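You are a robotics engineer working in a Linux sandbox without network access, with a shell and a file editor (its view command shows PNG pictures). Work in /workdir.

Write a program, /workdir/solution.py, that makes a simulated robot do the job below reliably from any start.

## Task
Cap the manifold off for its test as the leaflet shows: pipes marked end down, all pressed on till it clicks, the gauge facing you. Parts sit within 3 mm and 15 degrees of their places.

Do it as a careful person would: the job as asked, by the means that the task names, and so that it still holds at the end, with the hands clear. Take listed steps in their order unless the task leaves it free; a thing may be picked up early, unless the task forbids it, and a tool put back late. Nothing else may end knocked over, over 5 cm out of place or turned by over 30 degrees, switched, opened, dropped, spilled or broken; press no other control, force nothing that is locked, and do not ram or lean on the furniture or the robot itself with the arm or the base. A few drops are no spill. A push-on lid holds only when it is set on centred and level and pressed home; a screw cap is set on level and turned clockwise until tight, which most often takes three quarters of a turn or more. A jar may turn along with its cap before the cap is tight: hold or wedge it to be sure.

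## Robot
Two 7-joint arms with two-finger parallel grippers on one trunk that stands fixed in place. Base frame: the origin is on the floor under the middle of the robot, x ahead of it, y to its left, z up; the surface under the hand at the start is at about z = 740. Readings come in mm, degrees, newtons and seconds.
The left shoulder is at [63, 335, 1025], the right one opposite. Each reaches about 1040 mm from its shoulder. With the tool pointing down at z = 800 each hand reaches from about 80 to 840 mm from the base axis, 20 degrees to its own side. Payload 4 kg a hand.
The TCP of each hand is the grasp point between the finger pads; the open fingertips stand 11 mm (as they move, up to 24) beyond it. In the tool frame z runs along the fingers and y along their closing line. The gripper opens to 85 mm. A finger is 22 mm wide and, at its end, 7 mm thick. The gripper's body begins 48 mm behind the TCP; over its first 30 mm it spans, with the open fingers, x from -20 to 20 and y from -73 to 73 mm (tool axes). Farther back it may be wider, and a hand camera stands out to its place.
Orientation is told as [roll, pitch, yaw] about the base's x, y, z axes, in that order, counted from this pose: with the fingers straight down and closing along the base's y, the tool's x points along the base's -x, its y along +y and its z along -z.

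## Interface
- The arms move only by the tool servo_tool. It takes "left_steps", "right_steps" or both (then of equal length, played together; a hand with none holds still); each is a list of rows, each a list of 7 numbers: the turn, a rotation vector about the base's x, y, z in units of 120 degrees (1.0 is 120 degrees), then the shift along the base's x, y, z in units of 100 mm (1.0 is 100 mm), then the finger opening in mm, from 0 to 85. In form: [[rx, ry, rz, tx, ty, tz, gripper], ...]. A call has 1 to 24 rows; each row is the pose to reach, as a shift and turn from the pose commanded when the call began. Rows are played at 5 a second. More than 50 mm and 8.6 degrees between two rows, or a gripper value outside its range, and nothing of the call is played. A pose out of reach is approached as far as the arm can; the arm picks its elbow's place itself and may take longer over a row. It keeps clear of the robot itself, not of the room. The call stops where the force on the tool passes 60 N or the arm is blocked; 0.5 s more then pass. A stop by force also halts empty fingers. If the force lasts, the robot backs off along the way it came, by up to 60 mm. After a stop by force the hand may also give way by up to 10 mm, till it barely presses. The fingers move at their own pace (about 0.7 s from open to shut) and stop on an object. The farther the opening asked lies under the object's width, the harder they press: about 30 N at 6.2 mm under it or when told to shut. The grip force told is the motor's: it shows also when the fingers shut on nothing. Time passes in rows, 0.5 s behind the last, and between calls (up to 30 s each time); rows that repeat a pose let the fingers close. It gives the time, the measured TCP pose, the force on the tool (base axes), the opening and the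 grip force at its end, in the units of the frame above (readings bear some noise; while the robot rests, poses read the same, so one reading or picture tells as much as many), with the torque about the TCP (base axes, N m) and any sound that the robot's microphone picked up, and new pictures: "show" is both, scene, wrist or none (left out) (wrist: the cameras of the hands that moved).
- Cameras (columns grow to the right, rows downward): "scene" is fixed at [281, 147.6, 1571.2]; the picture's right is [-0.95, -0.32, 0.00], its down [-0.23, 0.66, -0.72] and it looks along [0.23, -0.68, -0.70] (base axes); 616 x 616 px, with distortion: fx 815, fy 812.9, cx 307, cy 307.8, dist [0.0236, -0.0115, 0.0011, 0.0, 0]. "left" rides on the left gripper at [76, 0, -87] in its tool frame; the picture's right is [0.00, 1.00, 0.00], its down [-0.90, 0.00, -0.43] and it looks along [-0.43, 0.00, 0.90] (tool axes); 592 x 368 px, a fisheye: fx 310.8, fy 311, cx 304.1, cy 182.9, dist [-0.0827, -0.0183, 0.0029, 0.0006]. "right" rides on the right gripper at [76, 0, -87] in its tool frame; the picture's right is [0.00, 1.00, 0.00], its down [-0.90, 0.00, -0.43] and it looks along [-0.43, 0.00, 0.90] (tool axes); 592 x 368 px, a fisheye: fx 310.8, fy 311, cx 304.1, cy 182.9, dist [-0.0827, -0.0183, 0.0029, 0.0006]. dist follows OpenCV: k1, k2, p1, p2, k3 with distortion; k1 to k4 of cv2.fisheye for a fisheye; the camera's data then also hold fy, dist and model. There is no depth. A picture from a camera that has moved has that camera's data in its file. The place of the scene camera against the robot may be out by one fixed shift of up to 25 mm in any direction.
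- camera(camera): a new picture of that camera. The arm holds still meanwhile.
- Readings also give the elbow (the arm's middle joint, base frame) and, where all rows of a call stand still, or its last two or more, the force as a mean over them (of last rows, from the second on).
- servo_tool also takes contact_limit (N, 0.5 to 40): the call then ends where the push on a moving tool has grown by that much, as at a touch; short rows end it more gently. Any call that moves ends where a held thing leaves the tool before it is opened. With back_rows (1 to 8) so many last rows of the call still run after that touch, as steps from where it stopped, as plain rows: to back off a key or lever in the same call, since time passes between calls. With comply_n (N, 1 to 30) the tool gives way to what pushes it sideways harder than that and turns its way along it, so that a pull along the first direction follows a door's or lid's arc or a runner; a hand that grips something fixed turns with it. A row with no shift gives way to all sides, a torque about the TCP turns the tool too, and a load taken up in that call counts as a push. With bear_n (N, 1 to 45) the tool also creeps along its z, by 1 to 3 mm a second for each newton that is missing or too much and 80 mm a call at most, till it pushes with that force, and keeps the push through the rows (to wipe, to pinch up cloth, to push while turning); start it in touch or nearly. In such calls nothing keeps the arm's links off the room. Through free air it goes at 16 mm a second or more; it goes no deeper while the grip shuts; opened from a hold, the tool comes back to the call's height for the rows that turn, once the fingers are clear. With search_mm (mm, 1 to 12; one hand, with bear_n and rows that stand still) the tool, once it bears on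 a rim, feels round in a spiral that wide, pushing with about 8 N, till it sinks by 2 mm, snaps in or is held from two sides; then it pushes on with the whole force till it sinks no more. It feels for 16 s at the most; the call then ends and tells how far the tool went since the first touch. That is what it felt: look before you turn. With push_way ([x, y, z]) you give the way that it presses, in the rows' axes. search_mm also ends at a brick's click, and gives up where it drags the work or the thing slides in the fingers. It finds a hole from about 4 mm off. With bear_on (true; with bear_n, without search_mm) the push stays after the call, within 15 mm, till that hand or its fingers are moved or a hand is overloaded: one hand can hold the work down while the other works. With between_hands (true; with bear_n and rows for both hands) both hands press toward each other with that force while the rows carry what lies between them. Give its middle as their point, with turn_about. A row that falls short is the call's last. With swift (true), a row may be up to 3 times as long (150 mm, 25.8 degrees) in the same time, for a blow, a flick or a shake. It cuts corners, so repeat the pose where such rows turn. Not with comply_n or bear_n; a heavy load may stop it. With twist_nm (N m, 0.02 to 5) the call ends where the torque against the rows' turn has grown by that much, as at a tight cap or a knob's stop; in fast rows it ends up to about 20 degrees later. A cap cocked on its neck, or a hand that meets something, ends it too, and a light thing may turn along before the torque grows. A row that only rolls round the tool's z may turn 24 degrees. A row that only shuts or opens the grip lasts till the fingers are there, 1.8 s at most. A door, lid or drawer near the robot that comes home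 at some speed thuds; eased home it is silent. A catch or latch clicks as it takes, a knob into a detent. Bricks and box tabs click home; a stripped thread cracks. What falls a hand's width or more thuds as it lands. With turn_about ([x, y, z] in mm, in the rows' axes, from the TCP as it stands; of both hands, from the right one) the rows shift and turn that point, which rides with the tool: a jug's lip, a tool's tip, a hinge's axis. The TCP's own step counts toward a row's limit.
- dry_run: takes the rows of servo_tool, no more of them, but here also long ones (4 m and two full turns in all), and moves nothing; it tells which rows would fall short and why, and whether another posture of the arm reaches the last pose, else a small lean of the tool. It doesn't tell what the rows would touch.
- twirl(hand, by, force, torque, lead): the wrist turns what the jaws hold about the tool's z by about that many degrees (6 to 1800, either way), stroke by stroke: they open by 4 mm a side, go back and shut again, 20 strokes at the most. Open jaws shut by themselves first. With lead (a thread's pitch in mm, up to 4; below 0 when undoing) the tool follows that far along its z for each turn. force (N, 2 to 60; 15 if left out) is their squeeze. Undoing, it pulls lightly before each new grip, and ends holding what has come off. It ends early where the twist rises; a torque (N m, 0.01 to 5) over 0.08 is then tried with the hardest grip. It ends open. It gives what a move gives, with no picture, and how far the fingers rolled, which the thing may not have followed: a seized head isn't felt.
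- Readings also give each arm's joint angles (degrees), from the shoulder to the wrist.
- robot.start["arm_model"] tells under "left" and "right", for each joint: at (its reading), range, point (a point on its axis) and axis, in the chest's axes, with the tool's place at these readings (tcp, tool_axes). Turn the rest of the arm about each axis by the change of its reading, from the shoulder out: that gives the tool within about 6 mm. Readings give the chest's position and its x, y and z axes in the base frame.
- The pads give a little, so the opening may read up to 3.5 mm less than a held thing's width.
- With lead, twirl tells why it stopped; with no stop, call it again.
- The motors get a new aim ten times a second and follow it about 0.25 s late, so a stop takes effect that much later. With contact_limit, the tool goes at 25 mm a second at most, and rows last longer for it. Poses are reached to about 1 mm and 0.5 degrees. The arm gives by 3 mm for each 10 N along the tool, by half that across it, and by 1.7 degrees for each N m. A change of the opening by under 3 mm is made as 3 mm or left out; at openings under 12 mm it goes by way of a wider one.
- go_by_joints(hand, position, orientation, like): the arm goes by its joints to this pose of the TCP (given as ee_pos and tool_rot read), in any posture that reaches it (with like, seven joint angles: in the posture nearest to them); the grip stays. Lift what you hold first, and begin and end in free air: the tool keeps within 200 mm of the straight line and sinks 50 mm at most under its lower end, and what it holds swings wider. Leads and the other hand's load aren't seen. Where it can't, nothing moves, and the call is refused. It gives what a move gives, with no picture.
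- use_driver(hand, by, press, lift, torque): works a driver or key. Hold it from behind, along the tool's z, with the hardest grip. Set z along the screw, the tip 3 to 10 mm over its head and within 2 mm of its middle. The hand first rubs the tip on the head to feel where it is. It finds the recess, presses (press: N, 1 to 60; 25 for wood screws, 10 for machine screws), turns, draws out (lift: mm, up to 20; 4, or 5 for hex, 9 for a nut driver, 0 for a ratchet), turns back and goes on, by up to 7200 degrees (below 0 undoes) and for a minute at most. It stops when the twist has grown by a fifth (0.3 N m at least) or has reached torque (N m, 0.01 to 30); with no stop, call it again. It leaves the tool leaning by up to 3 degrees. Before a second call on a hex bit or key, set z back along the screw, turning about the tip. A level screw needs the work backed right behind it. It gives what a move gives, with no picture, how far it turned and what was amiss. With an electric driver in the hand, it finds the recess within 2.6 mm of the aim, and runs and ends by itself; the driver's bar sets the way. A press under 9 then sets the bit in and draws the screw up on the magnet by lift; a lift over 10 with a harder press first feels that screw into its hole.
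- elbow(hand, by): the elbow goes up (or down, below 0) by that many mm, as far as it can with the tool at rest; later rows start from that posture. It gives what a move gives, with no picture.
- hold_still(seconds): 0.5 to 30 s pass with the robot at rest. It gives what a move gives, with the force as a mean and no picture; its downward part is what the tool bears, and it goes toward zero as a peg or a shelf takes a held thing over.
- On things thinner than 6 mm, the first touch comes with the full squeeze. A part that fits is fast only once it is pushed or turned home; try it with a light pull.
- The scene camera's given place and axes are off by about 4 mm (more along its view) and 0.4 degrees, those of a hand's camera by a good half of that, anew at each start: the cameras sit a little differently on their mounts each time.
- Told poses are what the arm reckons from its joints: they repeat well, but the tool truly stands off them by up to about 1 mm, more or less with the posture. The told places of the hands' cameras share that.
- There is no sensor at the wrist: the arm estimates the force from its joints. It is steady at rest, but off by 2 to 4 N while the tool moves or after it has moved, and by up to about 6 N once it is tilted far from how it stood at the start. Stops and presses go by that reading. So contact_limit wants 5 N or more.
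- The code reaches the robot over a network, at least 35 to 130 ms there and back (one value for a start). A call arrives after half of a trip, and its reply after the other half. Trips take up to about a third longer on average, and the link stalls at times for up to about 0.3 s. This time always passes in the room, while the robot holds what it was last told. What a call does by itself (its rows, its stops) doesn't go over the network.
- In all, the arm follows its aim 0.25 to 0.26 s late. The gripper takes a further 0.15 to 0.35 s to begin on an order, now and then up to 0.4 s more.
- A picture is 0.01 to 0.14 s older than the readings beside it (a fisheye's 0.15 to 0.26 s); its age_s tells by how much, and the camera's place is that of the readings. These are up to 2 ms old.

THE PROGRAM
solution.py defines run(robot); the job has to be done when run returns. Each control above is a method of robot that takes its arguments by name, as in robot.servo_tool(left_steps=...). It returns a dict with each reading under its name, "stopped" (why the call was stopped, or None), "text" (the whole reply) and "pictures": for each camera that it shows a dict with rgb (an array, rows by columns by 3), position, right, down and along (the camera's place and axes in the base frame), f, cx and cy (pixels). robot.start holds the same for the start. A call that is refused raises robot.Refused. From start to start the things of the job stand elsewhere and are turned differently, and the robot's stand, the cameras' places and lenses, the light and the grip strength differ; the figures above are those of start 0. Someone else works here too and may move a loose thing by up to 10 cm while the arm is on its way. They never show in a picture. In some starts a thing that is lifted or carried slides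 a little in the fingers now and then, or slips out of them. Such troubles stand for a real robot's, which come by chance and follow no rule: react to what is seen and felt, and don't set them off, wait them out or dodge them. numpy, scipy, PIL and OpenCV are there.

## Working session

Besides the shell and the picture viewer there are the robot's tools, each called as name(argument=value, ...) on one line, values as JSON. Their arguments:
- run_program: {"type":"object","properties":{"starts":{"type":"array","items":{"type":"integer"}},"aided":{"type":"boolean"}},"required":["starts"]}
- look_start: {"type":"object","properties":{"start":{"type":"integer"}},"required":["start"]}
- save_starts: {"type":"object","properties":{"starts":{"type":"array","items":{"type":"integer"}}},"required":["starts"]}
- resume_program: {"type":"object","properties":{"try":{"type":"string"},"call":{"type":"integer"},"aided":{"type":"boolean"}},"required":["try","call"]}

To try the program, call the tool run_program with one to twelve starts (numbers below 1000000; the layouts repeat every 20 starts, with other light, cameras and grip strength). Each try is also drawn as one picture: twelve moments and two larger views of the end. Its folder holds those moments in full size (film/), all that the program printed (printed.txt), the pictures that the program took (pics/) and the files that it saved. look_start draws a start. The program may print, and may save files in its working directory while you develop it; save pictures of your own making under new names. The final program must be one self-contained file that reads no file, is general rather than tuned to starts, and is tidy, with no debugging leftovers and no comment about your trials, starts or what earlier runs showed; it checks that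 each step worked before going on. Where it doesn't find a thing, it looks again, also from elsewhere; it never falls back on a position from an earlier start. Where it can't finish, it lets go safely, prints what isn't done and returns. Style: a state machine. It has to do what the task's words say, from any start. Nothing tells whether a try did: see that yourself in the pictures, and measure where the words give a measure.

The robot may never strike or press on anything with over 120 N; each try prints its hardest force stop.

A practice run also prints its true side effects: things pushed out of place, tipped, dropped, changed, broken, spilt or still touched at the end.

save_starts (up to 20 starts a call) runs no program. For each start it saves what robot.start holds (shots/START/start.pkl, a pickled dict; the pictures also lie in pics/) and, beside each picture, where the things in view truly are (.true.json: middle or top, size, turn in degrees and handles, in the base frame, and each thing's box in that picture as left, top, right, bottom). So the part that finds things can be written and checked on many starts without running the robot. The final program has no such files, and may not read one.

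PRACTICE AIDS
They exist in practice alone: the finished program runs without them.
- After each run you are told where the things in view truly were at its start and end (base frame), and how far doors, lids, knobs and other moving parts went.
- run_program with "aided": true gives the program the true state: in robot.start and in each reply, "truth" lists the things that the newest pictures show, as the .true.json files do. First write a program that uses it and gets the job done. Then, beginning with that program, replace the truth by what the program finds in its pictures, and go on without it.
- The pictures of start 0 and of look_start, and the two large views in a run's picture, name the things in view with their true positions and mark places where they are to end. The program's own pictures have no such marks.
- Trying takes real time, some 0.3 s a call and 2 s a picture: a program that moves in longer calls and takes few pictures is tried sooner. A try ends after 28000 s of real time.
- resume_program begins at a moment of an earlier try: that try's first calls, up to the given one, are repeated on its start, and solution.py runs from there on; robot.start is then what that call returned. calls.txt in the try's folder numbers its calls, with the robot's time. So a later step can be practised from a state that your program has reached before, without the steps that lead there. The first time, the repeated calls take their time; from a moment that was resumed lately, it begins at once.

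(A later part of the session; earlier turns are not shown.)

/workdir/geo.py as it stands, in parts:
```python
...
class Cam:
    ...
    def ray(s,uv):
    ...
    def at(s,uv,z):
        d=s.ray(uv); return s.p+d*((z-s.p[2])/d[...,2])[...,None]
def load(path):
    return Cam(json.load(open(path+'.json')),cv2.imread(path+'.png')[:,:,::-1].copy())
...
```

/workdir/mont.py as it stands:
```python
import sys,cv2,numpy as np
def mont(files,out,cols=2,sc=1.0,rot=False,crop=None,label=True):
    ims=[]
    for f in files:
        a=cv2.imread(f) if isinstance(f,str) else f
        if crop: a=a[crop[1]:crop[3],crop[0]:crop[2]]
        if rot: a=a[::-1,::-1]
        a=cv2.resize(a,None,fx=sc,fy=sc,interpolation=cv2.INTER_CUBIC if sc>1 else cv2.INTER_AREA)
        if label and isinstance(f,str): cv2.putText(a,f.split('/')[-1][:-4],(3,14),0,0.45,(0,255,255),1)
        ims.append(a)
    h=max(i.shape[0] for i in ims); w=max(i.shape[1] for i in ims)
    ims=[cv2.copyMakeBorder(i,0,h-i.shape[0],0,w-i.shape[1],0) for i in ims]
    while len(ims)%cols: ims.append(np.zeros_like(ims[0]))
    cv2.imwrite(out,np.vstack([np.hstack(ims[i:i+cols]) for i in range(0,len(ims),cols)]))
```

View /workdir/v/a.png

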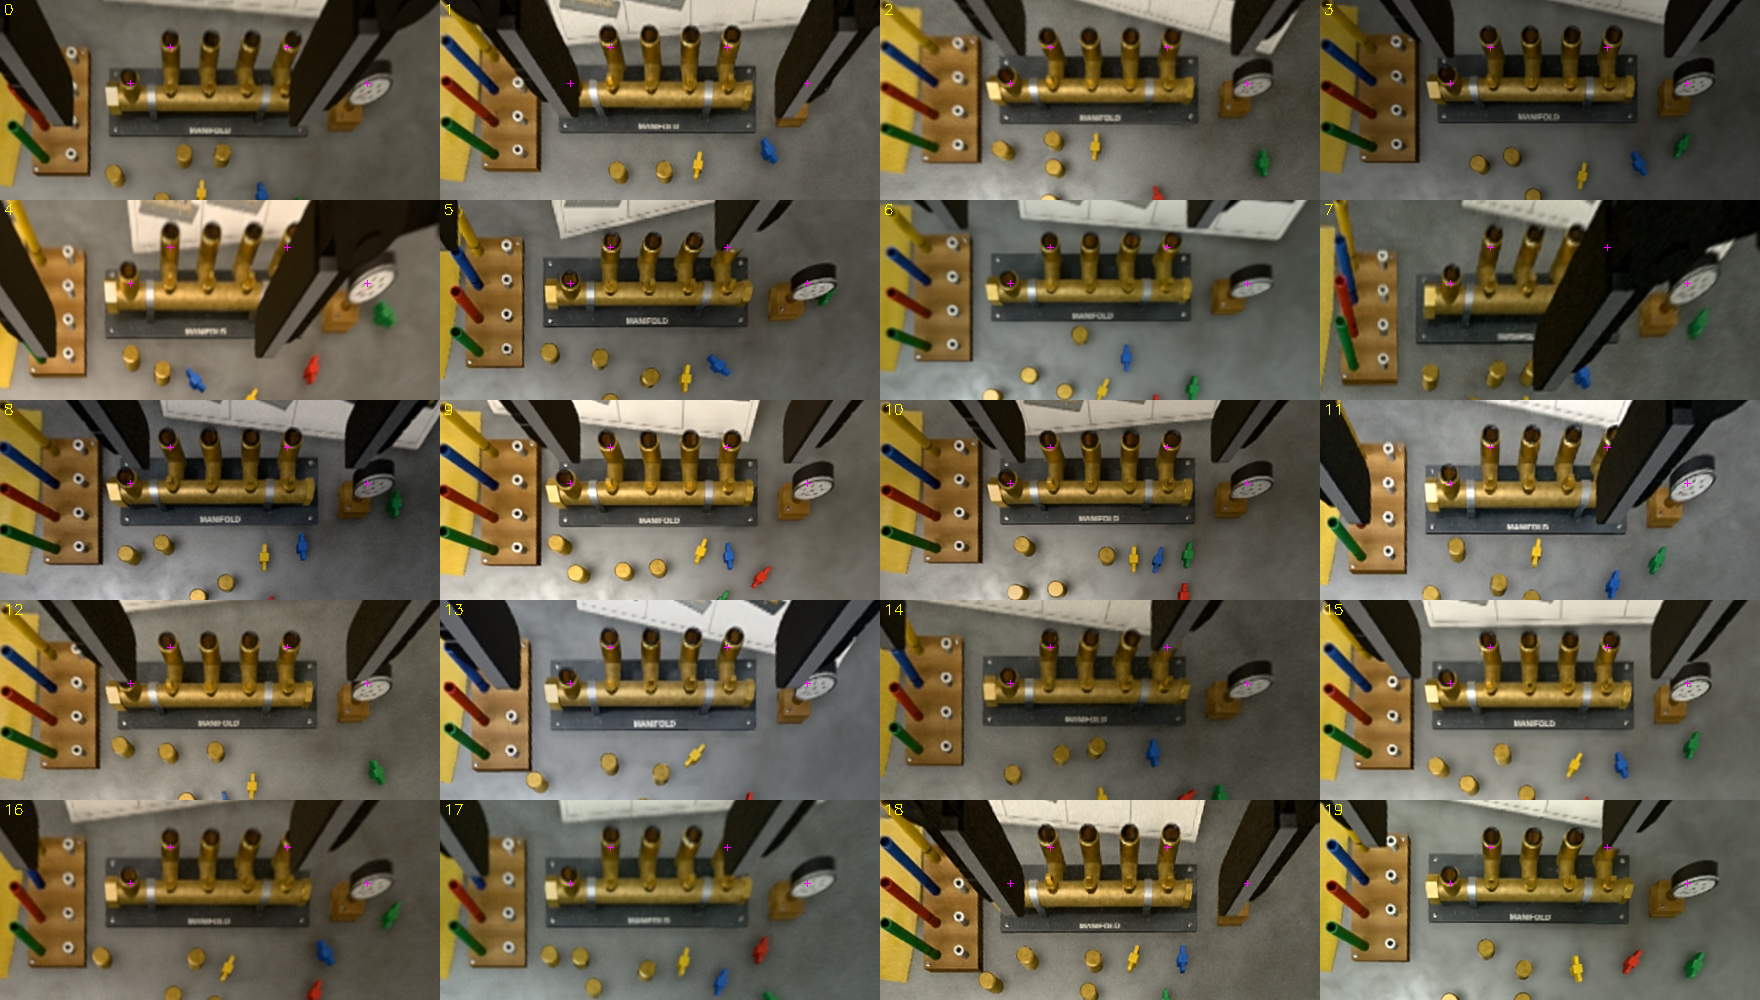

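View /workdir/v/b.png

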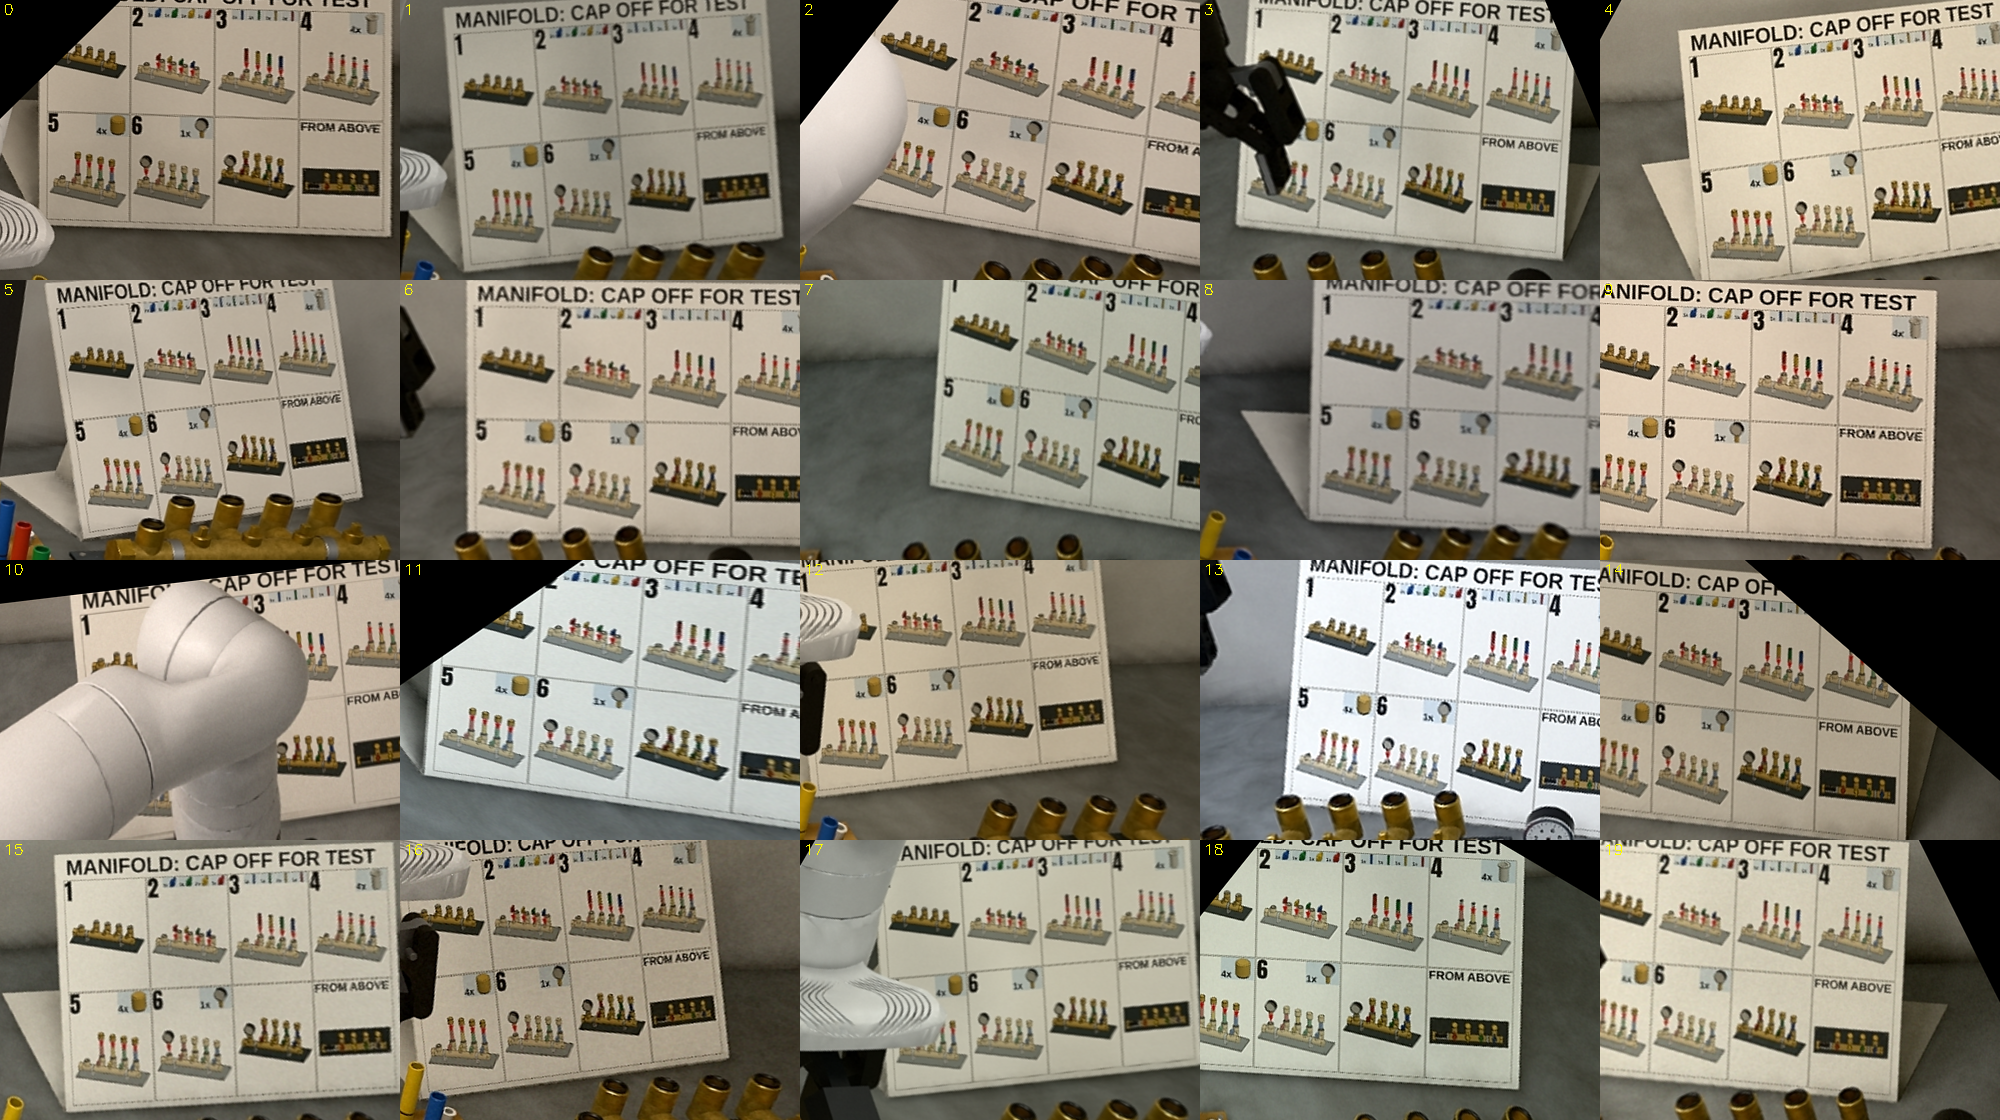

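```bash
cd /workdir
cat > harness.py <<'EOF'
import numpy as np, json, pickle, re
from scipy.spatial.transform import Rotation as Rot
R0=np.diag([-1.,1,-1])
def ori(rpy): return Rot.from_euler('xyz',rpy,degrees=True).as_matrix()@R0
KNOWN=('time_s','left_','right_ee','right_tool','right_ft','right_mean','right_wrist','right_grip','right_joint','right_elbow','right joints','chest','left joints')
class Arm:
    def __init__(s,robot):
        s.r=robot; s.last=robot.start; s.sync(); s.g=85 if robot.start['right_gripper_force']<5 else 0; s.n=0
    def sync(s):
        s.p=np.array(s.last['right_ee_pos']); s.R=ori(s.last['right_tool_rot'])
    def log(s,tag,r):
        s.last=r; s.n+=1
        extra=[l for l in r['text'].split('\n') if not l.startswith(KNOWN)]
        print(s.n,tag,'->',r['right_ee_pos'],r['right_tool_rot'],'F',r.get('right_mean force',r['right_ft_force']),'w',r['right_gripper_width'],r['right_gripper_force'],'t',r['time_s'],r['stopped'] or '',' | '.join(extra))
    def go(s,p,rpy=(0,0,0),g=None,show=None,step=40,hold=1,**kw):
        p=np.array(p,float); R=ori(rpy); g=s.g if g is None else g
        rv=Rot.from_matrix(R@s.R.T).as_rotvec(degrees=True); d=p-s.p
        n=int(max(np.ceil(np.linalg.norm(d)/step),np.ceil(np.linalg.norm(rv)/8),1))
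        rows=[[*(rv*k/n/120),*(d*k/n/100),g] for k in list(range(1,n+1))+[n]*(hold+(1 if show else 0))]
        if show: kw['show']=show
        r=s.r.servo_tool(right_steps=rows,**kw)
        s.p=p;s.R=R;s.g=g
        s.log('go %s'%p.round(1),r)
        if r['stopped']: s.sync()
        return r
    def grip(s,g,show=None):
        kw={'show':show} if show else {}
        r=s.r.servo_tool(right_steps=[[0,0,0,0,0,0,g]]*2,**kw); s.g=g; s.log('grip %s'%g,r); return r
    def bear(s,n,rows=5,**kw):
        r=s.r.servo_tool(right_steps=[[0,0,0,0,0,0,s.g]]*rows,bear_n=n,**kw); s.log('bear %s %s'%(n,kw),r); s.sync(); return r
def truth(r,name): return [t for t in r['truth'] if name in t['name']]
EOF
cat harness.py > solution.py; cat >> solution.py <<'EOF'
def run(robot):
    a=Arm(robot)
    r=a.go([500,-560,950],show='wrist')
    T=r
    h=truth(T,'red valve')[0]; x,y,_=h['centre']; yaw=h['yaw']+90
    a.go([x,y,800],[0,0,yaw],g=32,show='wrist')
    a.go([x,y,767],[0,0,yaw],step=15)
    a.grip(0,show='wrist')
    a.go([x,y,860],[0,0,yaw],show='wrist')
    a.go([584.5,-488,860],show='wrist')
    a.go([584.5,-488,842],show='wrist')
    a.bear(25,search_mm=4,show='wrist')
    a.bear(30)
    a.grip(32)
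    a.go([584.5,-488,870],show='wrist')
    # pipe
    a.go([559,-286,880])
    a.go([559,-286,850],show='wrist')
    a.go([559,-286,828],step=15)
    a.grip(0,show='wrist')
    a.go([559,-286,930],step=25,show='wrist')
    a.go([635,-488,930],show='wrist')
    a.go([635,-488,906],show='wrist')
    a.bear(25,search_mm=4,show='wrist')
    a.bear(30)
    a.grip(32)
    a.go([635,-488,930],show='wrist')
    # liner
    a.go([559,-334,930])
    a.go([559,-334,800],g=25,show='wrist')
    a.go([559,-334,785],step=15)
    a.grip(0,show='wrist')
    a.go([559,-334,930],step=25,show='wrist')
    a.go([635,-488,930],show='wrist')
    a.bear(15,search_mm=4,show='wrist')
    a.grip(30)
    a.go([635,-488,930],show='wrist')
    a.go([500,-488,930],show='both')
EOF
```

```text
(no output)
```

run_program(starts=[0], aided=true)

```text
start 0: the program ran to its end; ended at 69 s after 32 calls; force stops 0; side effects: none; picture: runs/003_start0/film.png
truly, at the start (base frame, mm): white pipe liner middle [507.0, -334.0, 757.0], turned 90.0 degrees; white pipe liner middle [559.0, -334.0, 757.0], turned 90.0 degrees; white pipe liner middle [611.0, -334.0, 757.0], turned 90.0 degrees; white pipe liner middle [663.0, -334.0, 757.0], turned 90.0 degrees; red valve handle middle [381.0, -640.0, 750.0], turned -107.0 degrees; red pipe tail middle [559.0, -286.0, 789.0], turned 90.0 degrees; push-fit stop end middle [436.0, -474.0, 754.0], turned 123.0 degrees; yellow valve handle middle [451.0, -535.0, 750.0], turned -93.0 degrees; yellow pipe tail middle [663.0, -286.0, 789.0], turned 90.0 degrees; push-fit stop end middle [478.0, -399.0, 754.0], turned 81.0 degrees; green valve handle middle [424.0, -687.0, 750.0], turned -98.0 degrees; green pipe tail middle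 [507.0, -286.0, 789.0], turned 90.0 degrees; push-fit stop end middle [510.0, -508.0, 754.0], turned 100.0 degrees; blue valve handle middle [449.0, -633.0, 750.0], turned -77.0 degrees; blue pipe tail middle [611.0, -286.0, 789.0], turned 90.0 degrees; push-fit stop end middle [511.0, -568.0, 754.0], turned 72.0 degrees
truly, at the end (base frame, mm): white pipe liner middle [507.0, -334.0, 757.0], turned 90.0 degrees; white pipe liner middle [633.0, -489.0, 871.0], turned 82.0 degrees; white pipe liner middle [611.0, -334.0, 757.0], turned 90.0 degrees; white pipe liner middle [663.0, -334.0, 757.0], turned 90.0 degrees; red valve handle middle [583.0, -488.0, 812.0], turned -89.0 degrees; red pipe tail middle [633.0, -488.0, 839.0], turned 90.0 degrees; push-fit stop end middle [436.0, -474.0, 754.0], turned 123.0 degrees; yellow valve handle middle [451.0, -535.0, 750.0], turned -93.0 degrees; yellow pipe tail middle [663.0, -286.0, 789.0], turned 90.0 degrees; push-fit stop end middle [478.0, -399.0, 754.0], turned 81.0 degrees; green valve handle middle [424.0, -687.0, 750.0], turned -98.0 degrees; green pipe tail middle [507.0, -286.0, 789.0], turned 90.0 degrees; push-fit stop end middle [510.0, -508.0, 754.0], turned 100.0 degrees; blue valve handle middle [449.0, -633.0, 750.0], turned -77.0 degrees; blue pipe tail middle [611.0, -286.0, 789.0], turned 90.0 degrees; push-fit stop end middle [511.0, -568.0, 754.0], turned 72.0 degrees
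286.4, 914.7] [0.0, 0.3, 0.0] F [0.08, 0.26, -0.19] w 15.2 29.9 t 32.8  
17 go [ 635. -488.  930.] -> [635.0, -488.7, 914.6] [0.0, 0.3, 0.0] F [-0.32, -0.62, -1.09] w 15.2 29.4 t 35.0  
18 go [ 635. -488.  906.] -> [634.6, -488.7, 890.6] [0.0, 0.3, 0.0] F [-0.8, -0.97, -2.17] w 15.2 29.7 t 36.1  
19 bear 25 {'search_mm': 4, 'show': 'wrist'} -> [633.6, -487.3, 862.1] [0.3, 0.7, -0.1] F [-3.02, -0.51, 7.03] w 15.2 29.3 t 40.8 stopped in row 5 (right hand): it sank and bears again, or is held from two sides; the commanded pose is now the measured one the right tool went since the first touch: [-1.1, 1.2, -23.5] | heard: snap | stopped in row 5 (right hand): it sank and bears again, or is held from two sides; the commanded pose is now the measured one
20 bear 30 {} -> [635.1, -487.4, 856.4] [0.3, 0.2, 0.0] F [-5.67, 1.8, 17.7] w 15.2 30.1 t 42.4  
21 grip 32 -> [635.0, -487.3, 856.4] [0.2, 0.2, 0.0] F [1.54, 0.61, -0.22] w 32.4 0.0 t 44.6  
22 go [ 635. -488.  930.] -> [633.8, -488.7, 914.7] [0.1, 0.6, 0.0] F [-1.51, -0.28, 0.29] w 32.4 0.0 t 45.9  
23 go [ 559. -334.  930.] -> [557.0, -334.0, 914.0] [0.0, 0.6, 0.0] F [-0.9, -1.0, -1.1] w 32.4 0.1 t 47.7  
24 go [ 559. -334.  800.] -> [557.7, -334.0, 784.2] [0.0, 0.6, 0.0] F [-2.08, -0.53, 0.92] w 25.6 0.1 t 49.5  
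25 go [ 559. -334.  785.] -> [558.2, -334.1, 777.6] [0.1, 0.3, 0.1] F [-6.6, -0.8, 18.0] w 26.0 0.8 t 50.5  
26 grip 0 -> [559.5, -334.0, 778.1] [0.1, 0.2, 0.1] F [-4.91, -0.44, 18.09] w 14.4 29.7 t 52.2  
27 go [ 559. -334.  930.] -> [557.3, -334.0, 913.9] [-0.1, 0.6, 0.2] F [0.06, -1.21, -0.78] w 14.4 29.5 t 54.4  
28 go [ 635. -488.  930.] -> [633.4, -488.2, 914.0] [-0.1, 0.6, 0.2] F [1.06, -0.88, -0.55] w 14.4 29.8 t 56.4  
29 bear 15 {'search_mm': 4, 'show': 'wrist'} -> [634.0, -485.0, 904.2] [-0.3, 0.1, -0.1] F [-1.64, -0.93, 7.66] w 14.4 30.1 t 64.2 stopped in row 5 (right hand): it sank and bears again, or is held from two sides; the commanded pose is now the measured one the right tool went since the first touch: [0.6, 2.8, -7.9] | heard: pop | stopped in row 5 (right hand): it sank and bears again, or is held from two sides; the commanded pose is now the measured one
30 grip 30 -> [634.3, -485.6, 903.5] [-0.3, 0.1, 0.0] F [-0.15, -2.49, 1.01] w 30.4 0.1 t 65.5  heard: snap
31 go [ 635. -488.  930.] -> [634.2, -488.5, 929.9] [0.1, 0.3, 0.0] F [-0.75, -1.25, -0.12] w 30.4 0.1 t 66.7  
32 go [ 500. -488.  930.] -> [499.6, -488.0, 929.6] [0.1, 0.2, 0.0] F [0.2, -1.4, 0.12] w 30.4 0.1 t 68.5
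```

```bash
cd /workdir; head -17 runs/003_start0/printed.txt | cut -c1-330; ls runs/003_start0/pics | grep png | tr '\n' ' '; python3 -c "
from mont import *
import glob
f=sorted(glob.glob('runs/003_start0/pics/*right.png'))[1:]
mont(f,'v/a.png',5,1.3,True,crop=(160,90,450,368))
"
```

```text
1 go [ 500. -560.  950.] -> [500.0, -560.2, 950.1] [0.1, 0.0, 0.0] F [-0.33, -0.94, -0.89] w 85.2 0.0 t 2.0  
2 go [ 381. -640.  800.] -> [380.8, -639.8, 800.3] [-0.2, 0.2, -17.0] F [-0.74, 0.08, -1.3] w 32.4 0.1 t 4.2  
3 go [ 381. -640.  767.] -> [381.1, -640.0, 766.8] [0.1, 0.0, -17.0] F [0.5, -0.9, 0.0] w 32.4 0.1 t 5.5  
4 grip 0 -> [381.1, -640.0, 766.7] [0.1, 0.0, -17.0] F [0.51, -0.89, 0.02] w 14.0 30.2 t 6.9  
5 go [ 381. -640.  860.] -> [380.9, -639.7, 860.0] [0.1, 0.0, -17.0] F [1.13, -0.84, -0.17] w 14.0 30.6 t 8.5  
6 go [ 584.5 -488.   860. ] -> [584.5, -487.5, 860.1] [0.0, -0.2, 0.0] F [0.76, 0.66, -0.91] w 14.0 30.3 t 11.1  
7 go [ 584.5 -488.   842. ] -> [584.6, -488.2, 842.1] [0.0, 0.1, -0.1] F [0.43, 0.09, -0.24] w 14.0 29.6 t 12.2  
8 bear 25 {'search_mm': 4, 'show': 'wrist'} -> [582.3, -487.4, 828.9] [-0.1, -0.1, 0.7] F [-3.47, -0.74, 8.46] w 14.0 28.9 t 19.7 stopped in row 5 (right hand): it sank and bears again, or is held from two sides; the commanded pose is now the measured one the right tool went since the first touch: [-2.1, 0.8, -9.7] | heard: snap
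9 bear 30 {} -> [583.4, -487.1, 826.1] [-0.1, -0.4, 0.8] F [-7.56, 0.14, 19.48] w 14.0 30.2 t 21.3  
10 grip 32 -> [583.4, -487.1, 826.1] [0.0, -0.4, 0.7] F [-0.45, -1.46, -0.49] w 32.4 0.0 t 23.5  
11 go [ 584.5 -488.   870. ] -> [583.9, -488.5, 854.4] [0.0, 0.3, 0.0] F [-1.83, 0.94, -0.62] w 32.4 0.0 t 24.8  
12 go [ 559. -286.  880.] -> [558.8, -286.2, 864.7] [-0.1, 0.3, 0.0] F [1.2, -1.7, -2.1] w 32.4 0.0 t 26.8  
13 go [ 559. -286.  850.] -> [558.2, -286.6, 834.6] [0.0, 0.3, 0.0] F [-0.39, -0.81, -1.66] w 32.4 0.2 t 28.0  
14 go [ 559. -286.  828.] -> [559.1, -286.6, 812.6] [0.0, 0.3, 0.0] F [-1.6, -1.1, 1.1] w 32.4 0.1 t 29.2  
15 grip 0 -> [559.0, -286.4, 812.6] [0.0, 0.3, 0.0] F [-1.45, -1.12, 1.11] w 15.2 29.4 t 30.8  
16 go [ 559. -286.  930.] -> [558.4, -286.4, 914.7] [0.0, 0.3, 0.0] F [0.08, 0.26, -0.19] w 15.2 29.9 t 32.8  
17 go [ 635. -488.  930.] -> [635.0, -488.7, 914.6] [0.0, 0.3, 0.0] F [-0.32, -0.62, -1.09] w 15.2 29.4 t 35.0  
000_left.png 000_right.png 000_scene.png 001_right.png 002_right.png 005_right.png 006_right.png 007_right.png 009_right.png 010_right.png 014_right.png 017_right.png 019_right.png 021_right.png 022_right.png 023_right.png 025_right.png 029_right.png 032_right.png 034_right.png 035_right.png 037_right.png 038_right.png 041_right.png 042_right.png 042_scene.png 
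```

View /workdir/v/a.png

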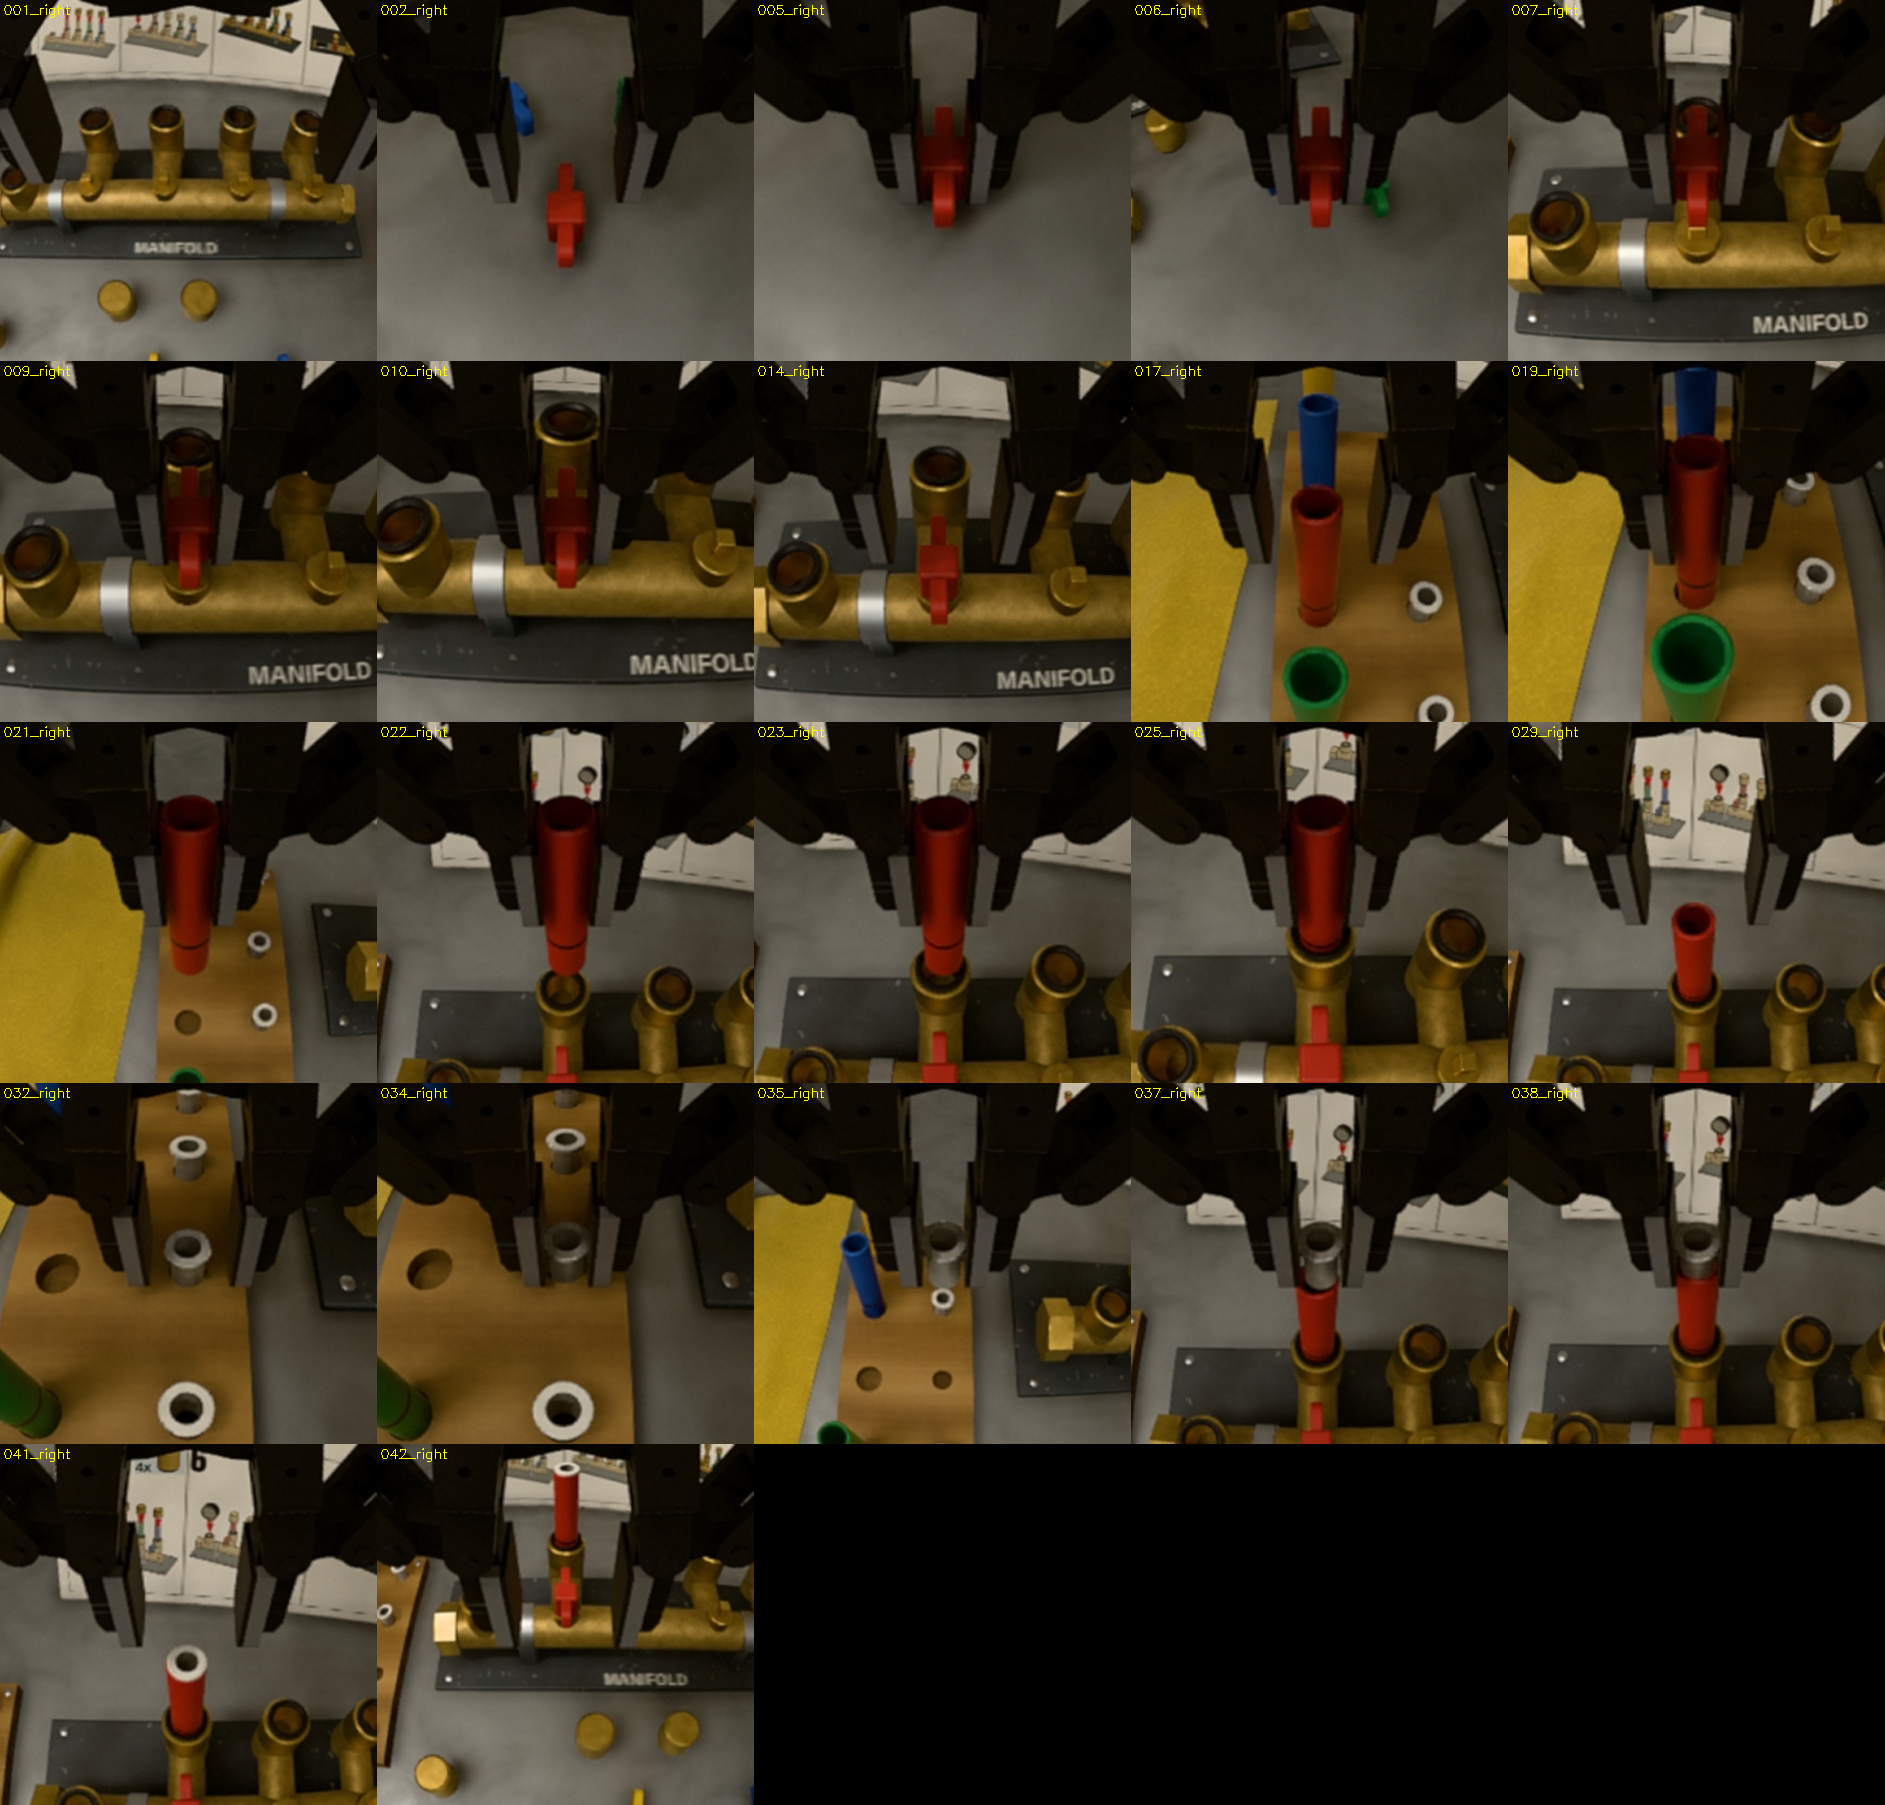

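```bash
cd /workdir
python3 -c "
from geo import *
C={i:load('runs/002_start0/pics/%03d_right'%i) for i in (1,2,5,6,7,8,10,11,12,14,15,18)}
def px(X,Y): return np.array([591-((X%947+.5)/1.6-.5),367-((Y%589+.5)/1.6-.5)])
c=C[12]
def atx(uv,x):
    d=c.ray(uv); return (c.p+d*(x-c.p[0])/d[0]).round(1)
for n,q in dict(left=(1345,825),right=(1493,825),top=(1419,786),bot=(1419,863),mid=(1419,828)).items(): print(n,atx(px(*q),572))
print(c.at(px(1419,732),829), c.at(px(1369,908),760), c.at(px(1465,908),760),c.at(px(1369,927),740))
"
cat harness.py > solution.py; cat >> solution.py <<'EOF'
def run(robot):
    a=Arm(robot)
    def rel(tag,name,r=None):
        r=a.last
        t=min(truth(r,name),key=lambda t:np.linalg.norm(np.array(t['centre'])-r['right_ee_pos']+[0,0,25]),default=None)
        if t: print('    ',tag,name,(np.array(t['centre'])-r['right_ee_pos']).round(1),t['yaw'],t['tilt'],t['centre'])
    def fix():
        if np.linalg.norm(a.p-a.last['right_ee_pos'])>1: a.sync()
    def job(name,src,yaw,zg,op,dst,zh,zc,push=25):
        x,y=src
        a.go([a.p[0],a.p[1],max(zc,a.p[2])]); fix()
        a.go([x,y,zc],[0,0,yaw],g=op); fix()
        if name!='gauge':
            t=min(truth(a.last,name),key=lambda t:np.linalg.norm(np.array(t['centre'][:2])-src))
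            if np.linalg.norm(np.array(t['centre'][:2])-src)>1.5: print('!!!! moved',name,src,t)
        a.go([x,y,zg+40],[0,0,yaw],show='wrist' if name in('gauge','stop end') else None)
        if name!='gauge':
            t=min(truth(a.last,name),key=lambda t:np.linalg.norm(np.array(t['centre'][:2])-src))
            if np.linalg.norm(np.array(t['centre'][:2])-src)>1.5:
                print('!!!! moved',name,src,t); x,y=t['centre'][:2]
                if 'handle' in name: yaw=(t['yaw']+180)%180-90
                a.go([x,y,zg+40],[0,0,yaw])
        a.go([x,y,zg],[0,0,yaw],step=15)
        a.grip(0); rel('grip',name)
        r=a.go([x,y,zc],[0,0,yaw],step=25); rel('lift',name)
        if not r['stopped']: r=a.go([*dst,zc]); rel('carry',name)
        if not r['stopped']: r=a.go([*dst,zh],show='wrist'); rel('hover',name)
        if r['stopped'] or r['right_gripper_width']<5:
            print('!!!! lost',name); a.go(a.p+[0,0,30],g=op,show='both'); rel('lost',name); return
        a.bear(push,search_mm=4); rel('in',name)
        a.grip(op); rel('open',name)
        a.go([*dst,zc])
    r=a.go([480,-600,1000],show='wrist')
    Y=dict(red=-488,yellow=-543,green=-598,blue=-653)
    T=r
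    for c,y in Y.items():
        h=truth(T,c+' valve')[0]
        if h['centre'][1]<-790 and h['centre'][0]>540: continue
        job(c+' valve handle',h['centre'][:2],h['yaw']+90,767,30,(583,y),843,880)
    for c,y in Y.items():
        job(c+' pipe',truth(T,c+' pipe')[0]['centre'][:2],0,815,30,(633,y),894,930)
    for h,y in zip(truth(T,'liner'),Y.values()):
        job('liner',h['centre'][:2],0,785,28,(633,y),926,945,10)
    for h,y in zip(truth(T,'stop end'),Y.values()):
        job('stop end',h['centre'][:2],0,770,42,(633,y),919,945)
    job('gauge',(583,-765),0,815,70,(583,-433),895,960)
    a.go([500,-540,960],show='both')
EOF
cat > brief.py <<'EOF'
import sys,re
for f in sys.argv[1:]:
    for l in open(f):
        l=l.rstrip()
        l=re.sub(r'stopped in row \d+ \(right hand\): ','',l).replace('the commanded pose is now the measured one','[sync]').replace('it sank and bears again, or is held from two sides;','SANK').replace('the right tool went since the first touch:','went')
        print(l[:260])
EOF
```

```text
left [ 572.  -739.8  807.5]
right [ 572.  -789.3  807.9]
top [ 572.  -763.9  829.1]
bot [ 572.  -765.1  780.4]
mid [ 572.  -764.5  805.5]
[ 594.28956533 -764.22837926  829.        ] [ 562.02759232 -745.11545666  760.        ] [ 562.06734353 -784.41048595  760.        ] [ 561.23337785 -743.80253     740.        ]
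```

run_program(starts=[0], aided=true)

```text
start 0: the program ran to its end; ended at 442 s after 182 calls; force stops 0; side effects: none; picture: runs/004_start0/film.png
truly, at the start (base frame, mm): white pipe liner middle [507.0, -334.0, 757.0], turned 90.0 degrees; white pipe liner middle [559.0, -334.0, 757.0], turned 90.0 degrees; white pipe liner middle [611.0, -334.0, 757.0], turned 90.0 degrees; white pipe liner middle [663.0, -334.0, 757.0], turned 90.0 degrees; red valve handle middle [381.0, -640.0, 750.0], turned -107.0 degrees; red pipe tail middle [559.0, -286.0, 789.0], turned 90.0 degrees; push-fit stop end middle [436.0, -474.0, 754.0], turned 123.0 degrees; yellow valve handle middle [451.0, -535.0, 750.0], turned -93.0 degrees; yellow pipe tail middle [663.0, -286.0, 789.0], turned 90.0 degrees; push-fit stop end middle [478.0, -399.0, 754.0], turned 81.0 degrees; green valve handle middle [424.0, -687.0, 750.0], turned -98.0 degrees; green pipe tail middle [507.0, -286.0, 789.0], turned 90.0 degrees; push-fit stop end middle [510.0, -508.0, 754.0], turned 100.0 degrees; blue valve handle middle [449.0, -633.0, 750.0], turned -77.0 degrees; blue pipe tail middle [611.0, -286.0, 789.0], turned 90.0 degrees; push-fit stop end middle [511.0, -568.0, 754.0], turned 72.0 degrees
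truly, at the end (base frame, mm): white pipe liner middle [633.0, -543.0, 873.0], turned 121.0 degrees; white pipe liner middle [633.0, -598.0, 871.0], turned 91.0 degrees; white pipe liner middle [633.0, -653.0, 807.0], turned 89.0 degrees; red valve handle middle [583.0, -488.0, 812.0], turned -90.0 degrees; red pipe tail middle [633.0, -488.0, 840.0], turned 120.0 degrees; push-fit stop end middle [633.0, -488.0, 875.0], turned 122.0 degrees; yellow valve handle middle [583.0, -543.0, 812.0], turned -90.0 degrees; yellow pipe tail middle [633.0, -543.0, 840.0], turned 121.0 degrees; push-fit stop end middle [633.0, -544.0, 875.0], turned 89.0 degrees; green valve handle middle [583.0, -598.0, 812.0], turned -90.0 degrees; green pipe tail middle [633.0, -598.0, 839.0], turned 90.0 degrees; push-fit stop end middle [633.0, -599.0, 873.0], turned 90.0 degrees; blue valve handle middle [583.0, -653.0, 813.0], turned -90.0 degrees; blue pipe tail middle [619.0, -418.0, 789.0], turned 91.0 degrees; push-fit stop end middle [692.0, -772.0, 753.0], turned -150.0 degrees; pressure gauge middle [629.0, -788.0, 752.0], turned -31.0 degrees
1. -568.  945.] -> [511.7, -568.3, 944.5] [-0.1, 0.1, -0.1] F [-2.2, -2.0, -2.6] w 26.4 30.2 t 413.8  
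     lift stop end [ -0.7  -0.7 -14.5] 72.0 0 [511.0, -569.0, 930.0]
170 go [ 633. -653.  945.] -> [633.8, -653.7, 944.3] [0.1, 0.0, -0.1] F [0.3, -0.6, -0.5] w 26.4 29.8 t 415.4  
     carry stop end [ -0.8  -0.3 -14.3] 72.0 0 [633.0, -654.0, 930.0]
171 go [ 633. -653.  919.] -> [633.6, -653.6, 918.3] [0.1, 0.1, -0.1] F [0.03, 1.64, 0.02] w 26.4 29.3 t 416.6  
     hover stop end [ -0.6  -0.4 -15.3] 72.0 0 [633.0, -654.0, 903.0]
172 bear 25 {'search_mm': 4} -> [634.0, -657.4, 848.8] [0.6, -0.4, 0.4] F [0.04, -1.79, 5.06] w 26.4 29.7 t 425.9 stopped in row 5 (right hand): it sank and bears again, or is held from two sides; the commanded pose is now the measured one the right tool went since the first touch: [0.3, -3.0, -9.7] | heard: pop | stopped in row 5 (right hand): it sank and bears again, or is held from two sides; the commanded pose is now the measured one
     in stop end [ -1.   -0.6 -14.8] 73.0 1 [633.0, -658.0, 834.0]
173 grip 42 -> [633.7, -659.7, 848.6] [0.7, -0.4, 0.4] F [0.02, -1.84, 0.46] w 42.0 0.1 t 427.3  
     open stop end [  0.3  -5.3 -15.6] 69.0 23 [634.0, -665.0, 833.0]
174 go [ 633. -653.  945.] -> [633.5, -653.7, 945.1] [0.1, -0.1, 0.0] F [-0.1, 0.4, 0.3] w 42.4 0.0 t 428.8  
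175 go [ 633. -653.  960.] -> [633.2, -653.3, 959.6] [0.2, -0.1, 0.0] F [1.4, -1.6, 1.1] w 42.4 0.1 t 429.8  
176 go [ 583. -765.  960.] -> [582.9, -765.5, 959.8] [0.0, 0.0, 0.0] F [-1.6, -0.2, 2.0] w 70.4 0.1 t 431.5  
177 go [ 583. -765.  855.] -> [583.4, -765.8, 854.8] [0.0, 0.0, -0.1] F [1.02, -1.5, 0.54] w 70.4 0.0 t 433.1  
178 go [ 583. -765.  815.] -> [583.5, -765.9, 815.2] [0.0, 0.0, -0.1] F [-0.8, -1.1, 0.6] w 70.4 0.0 t 434.5  
179 grip 0 -> [583.4, -765.8, 815.3] [0.0, 0.0, 0.0] F [-0.99, -0.68, 1.79] w 48.8 29.5 t 436.6  
180 go [ 583. -765.  960.] -> [583.0, -765.8, 908.5] [-0.3, -0.3, 0.0] F [-0.3, -1.4, -3.0] w 38.0 0.6 t 437.8 stopped in row 4 (right hand): the held thing left the tool; the commanded pose is now the measured one stopped in row 4 (right hand): the held thing left the tool; the commanded pose is now the measured one
!!!! lost gauge
181 go [ 583.  -765.8  938.5] -> [582.5, -765.5, 938.3] [0.0, -0.1, -0.1] F [-0.2, 0.93, 0.75] w 70.0 0.1 t 439.4  
     lost gauge [  46.5  -22.5 -186.3] -31.0 90 [629.0, -788.0, 752.0]
182 go [ 500. -540.  960.] -> [499.8, -540.3, 960.4] [0.0, -0.1, -0.1] F [0.04, -0.9, -0.5] w 70.0 0.2 t 441.9
```

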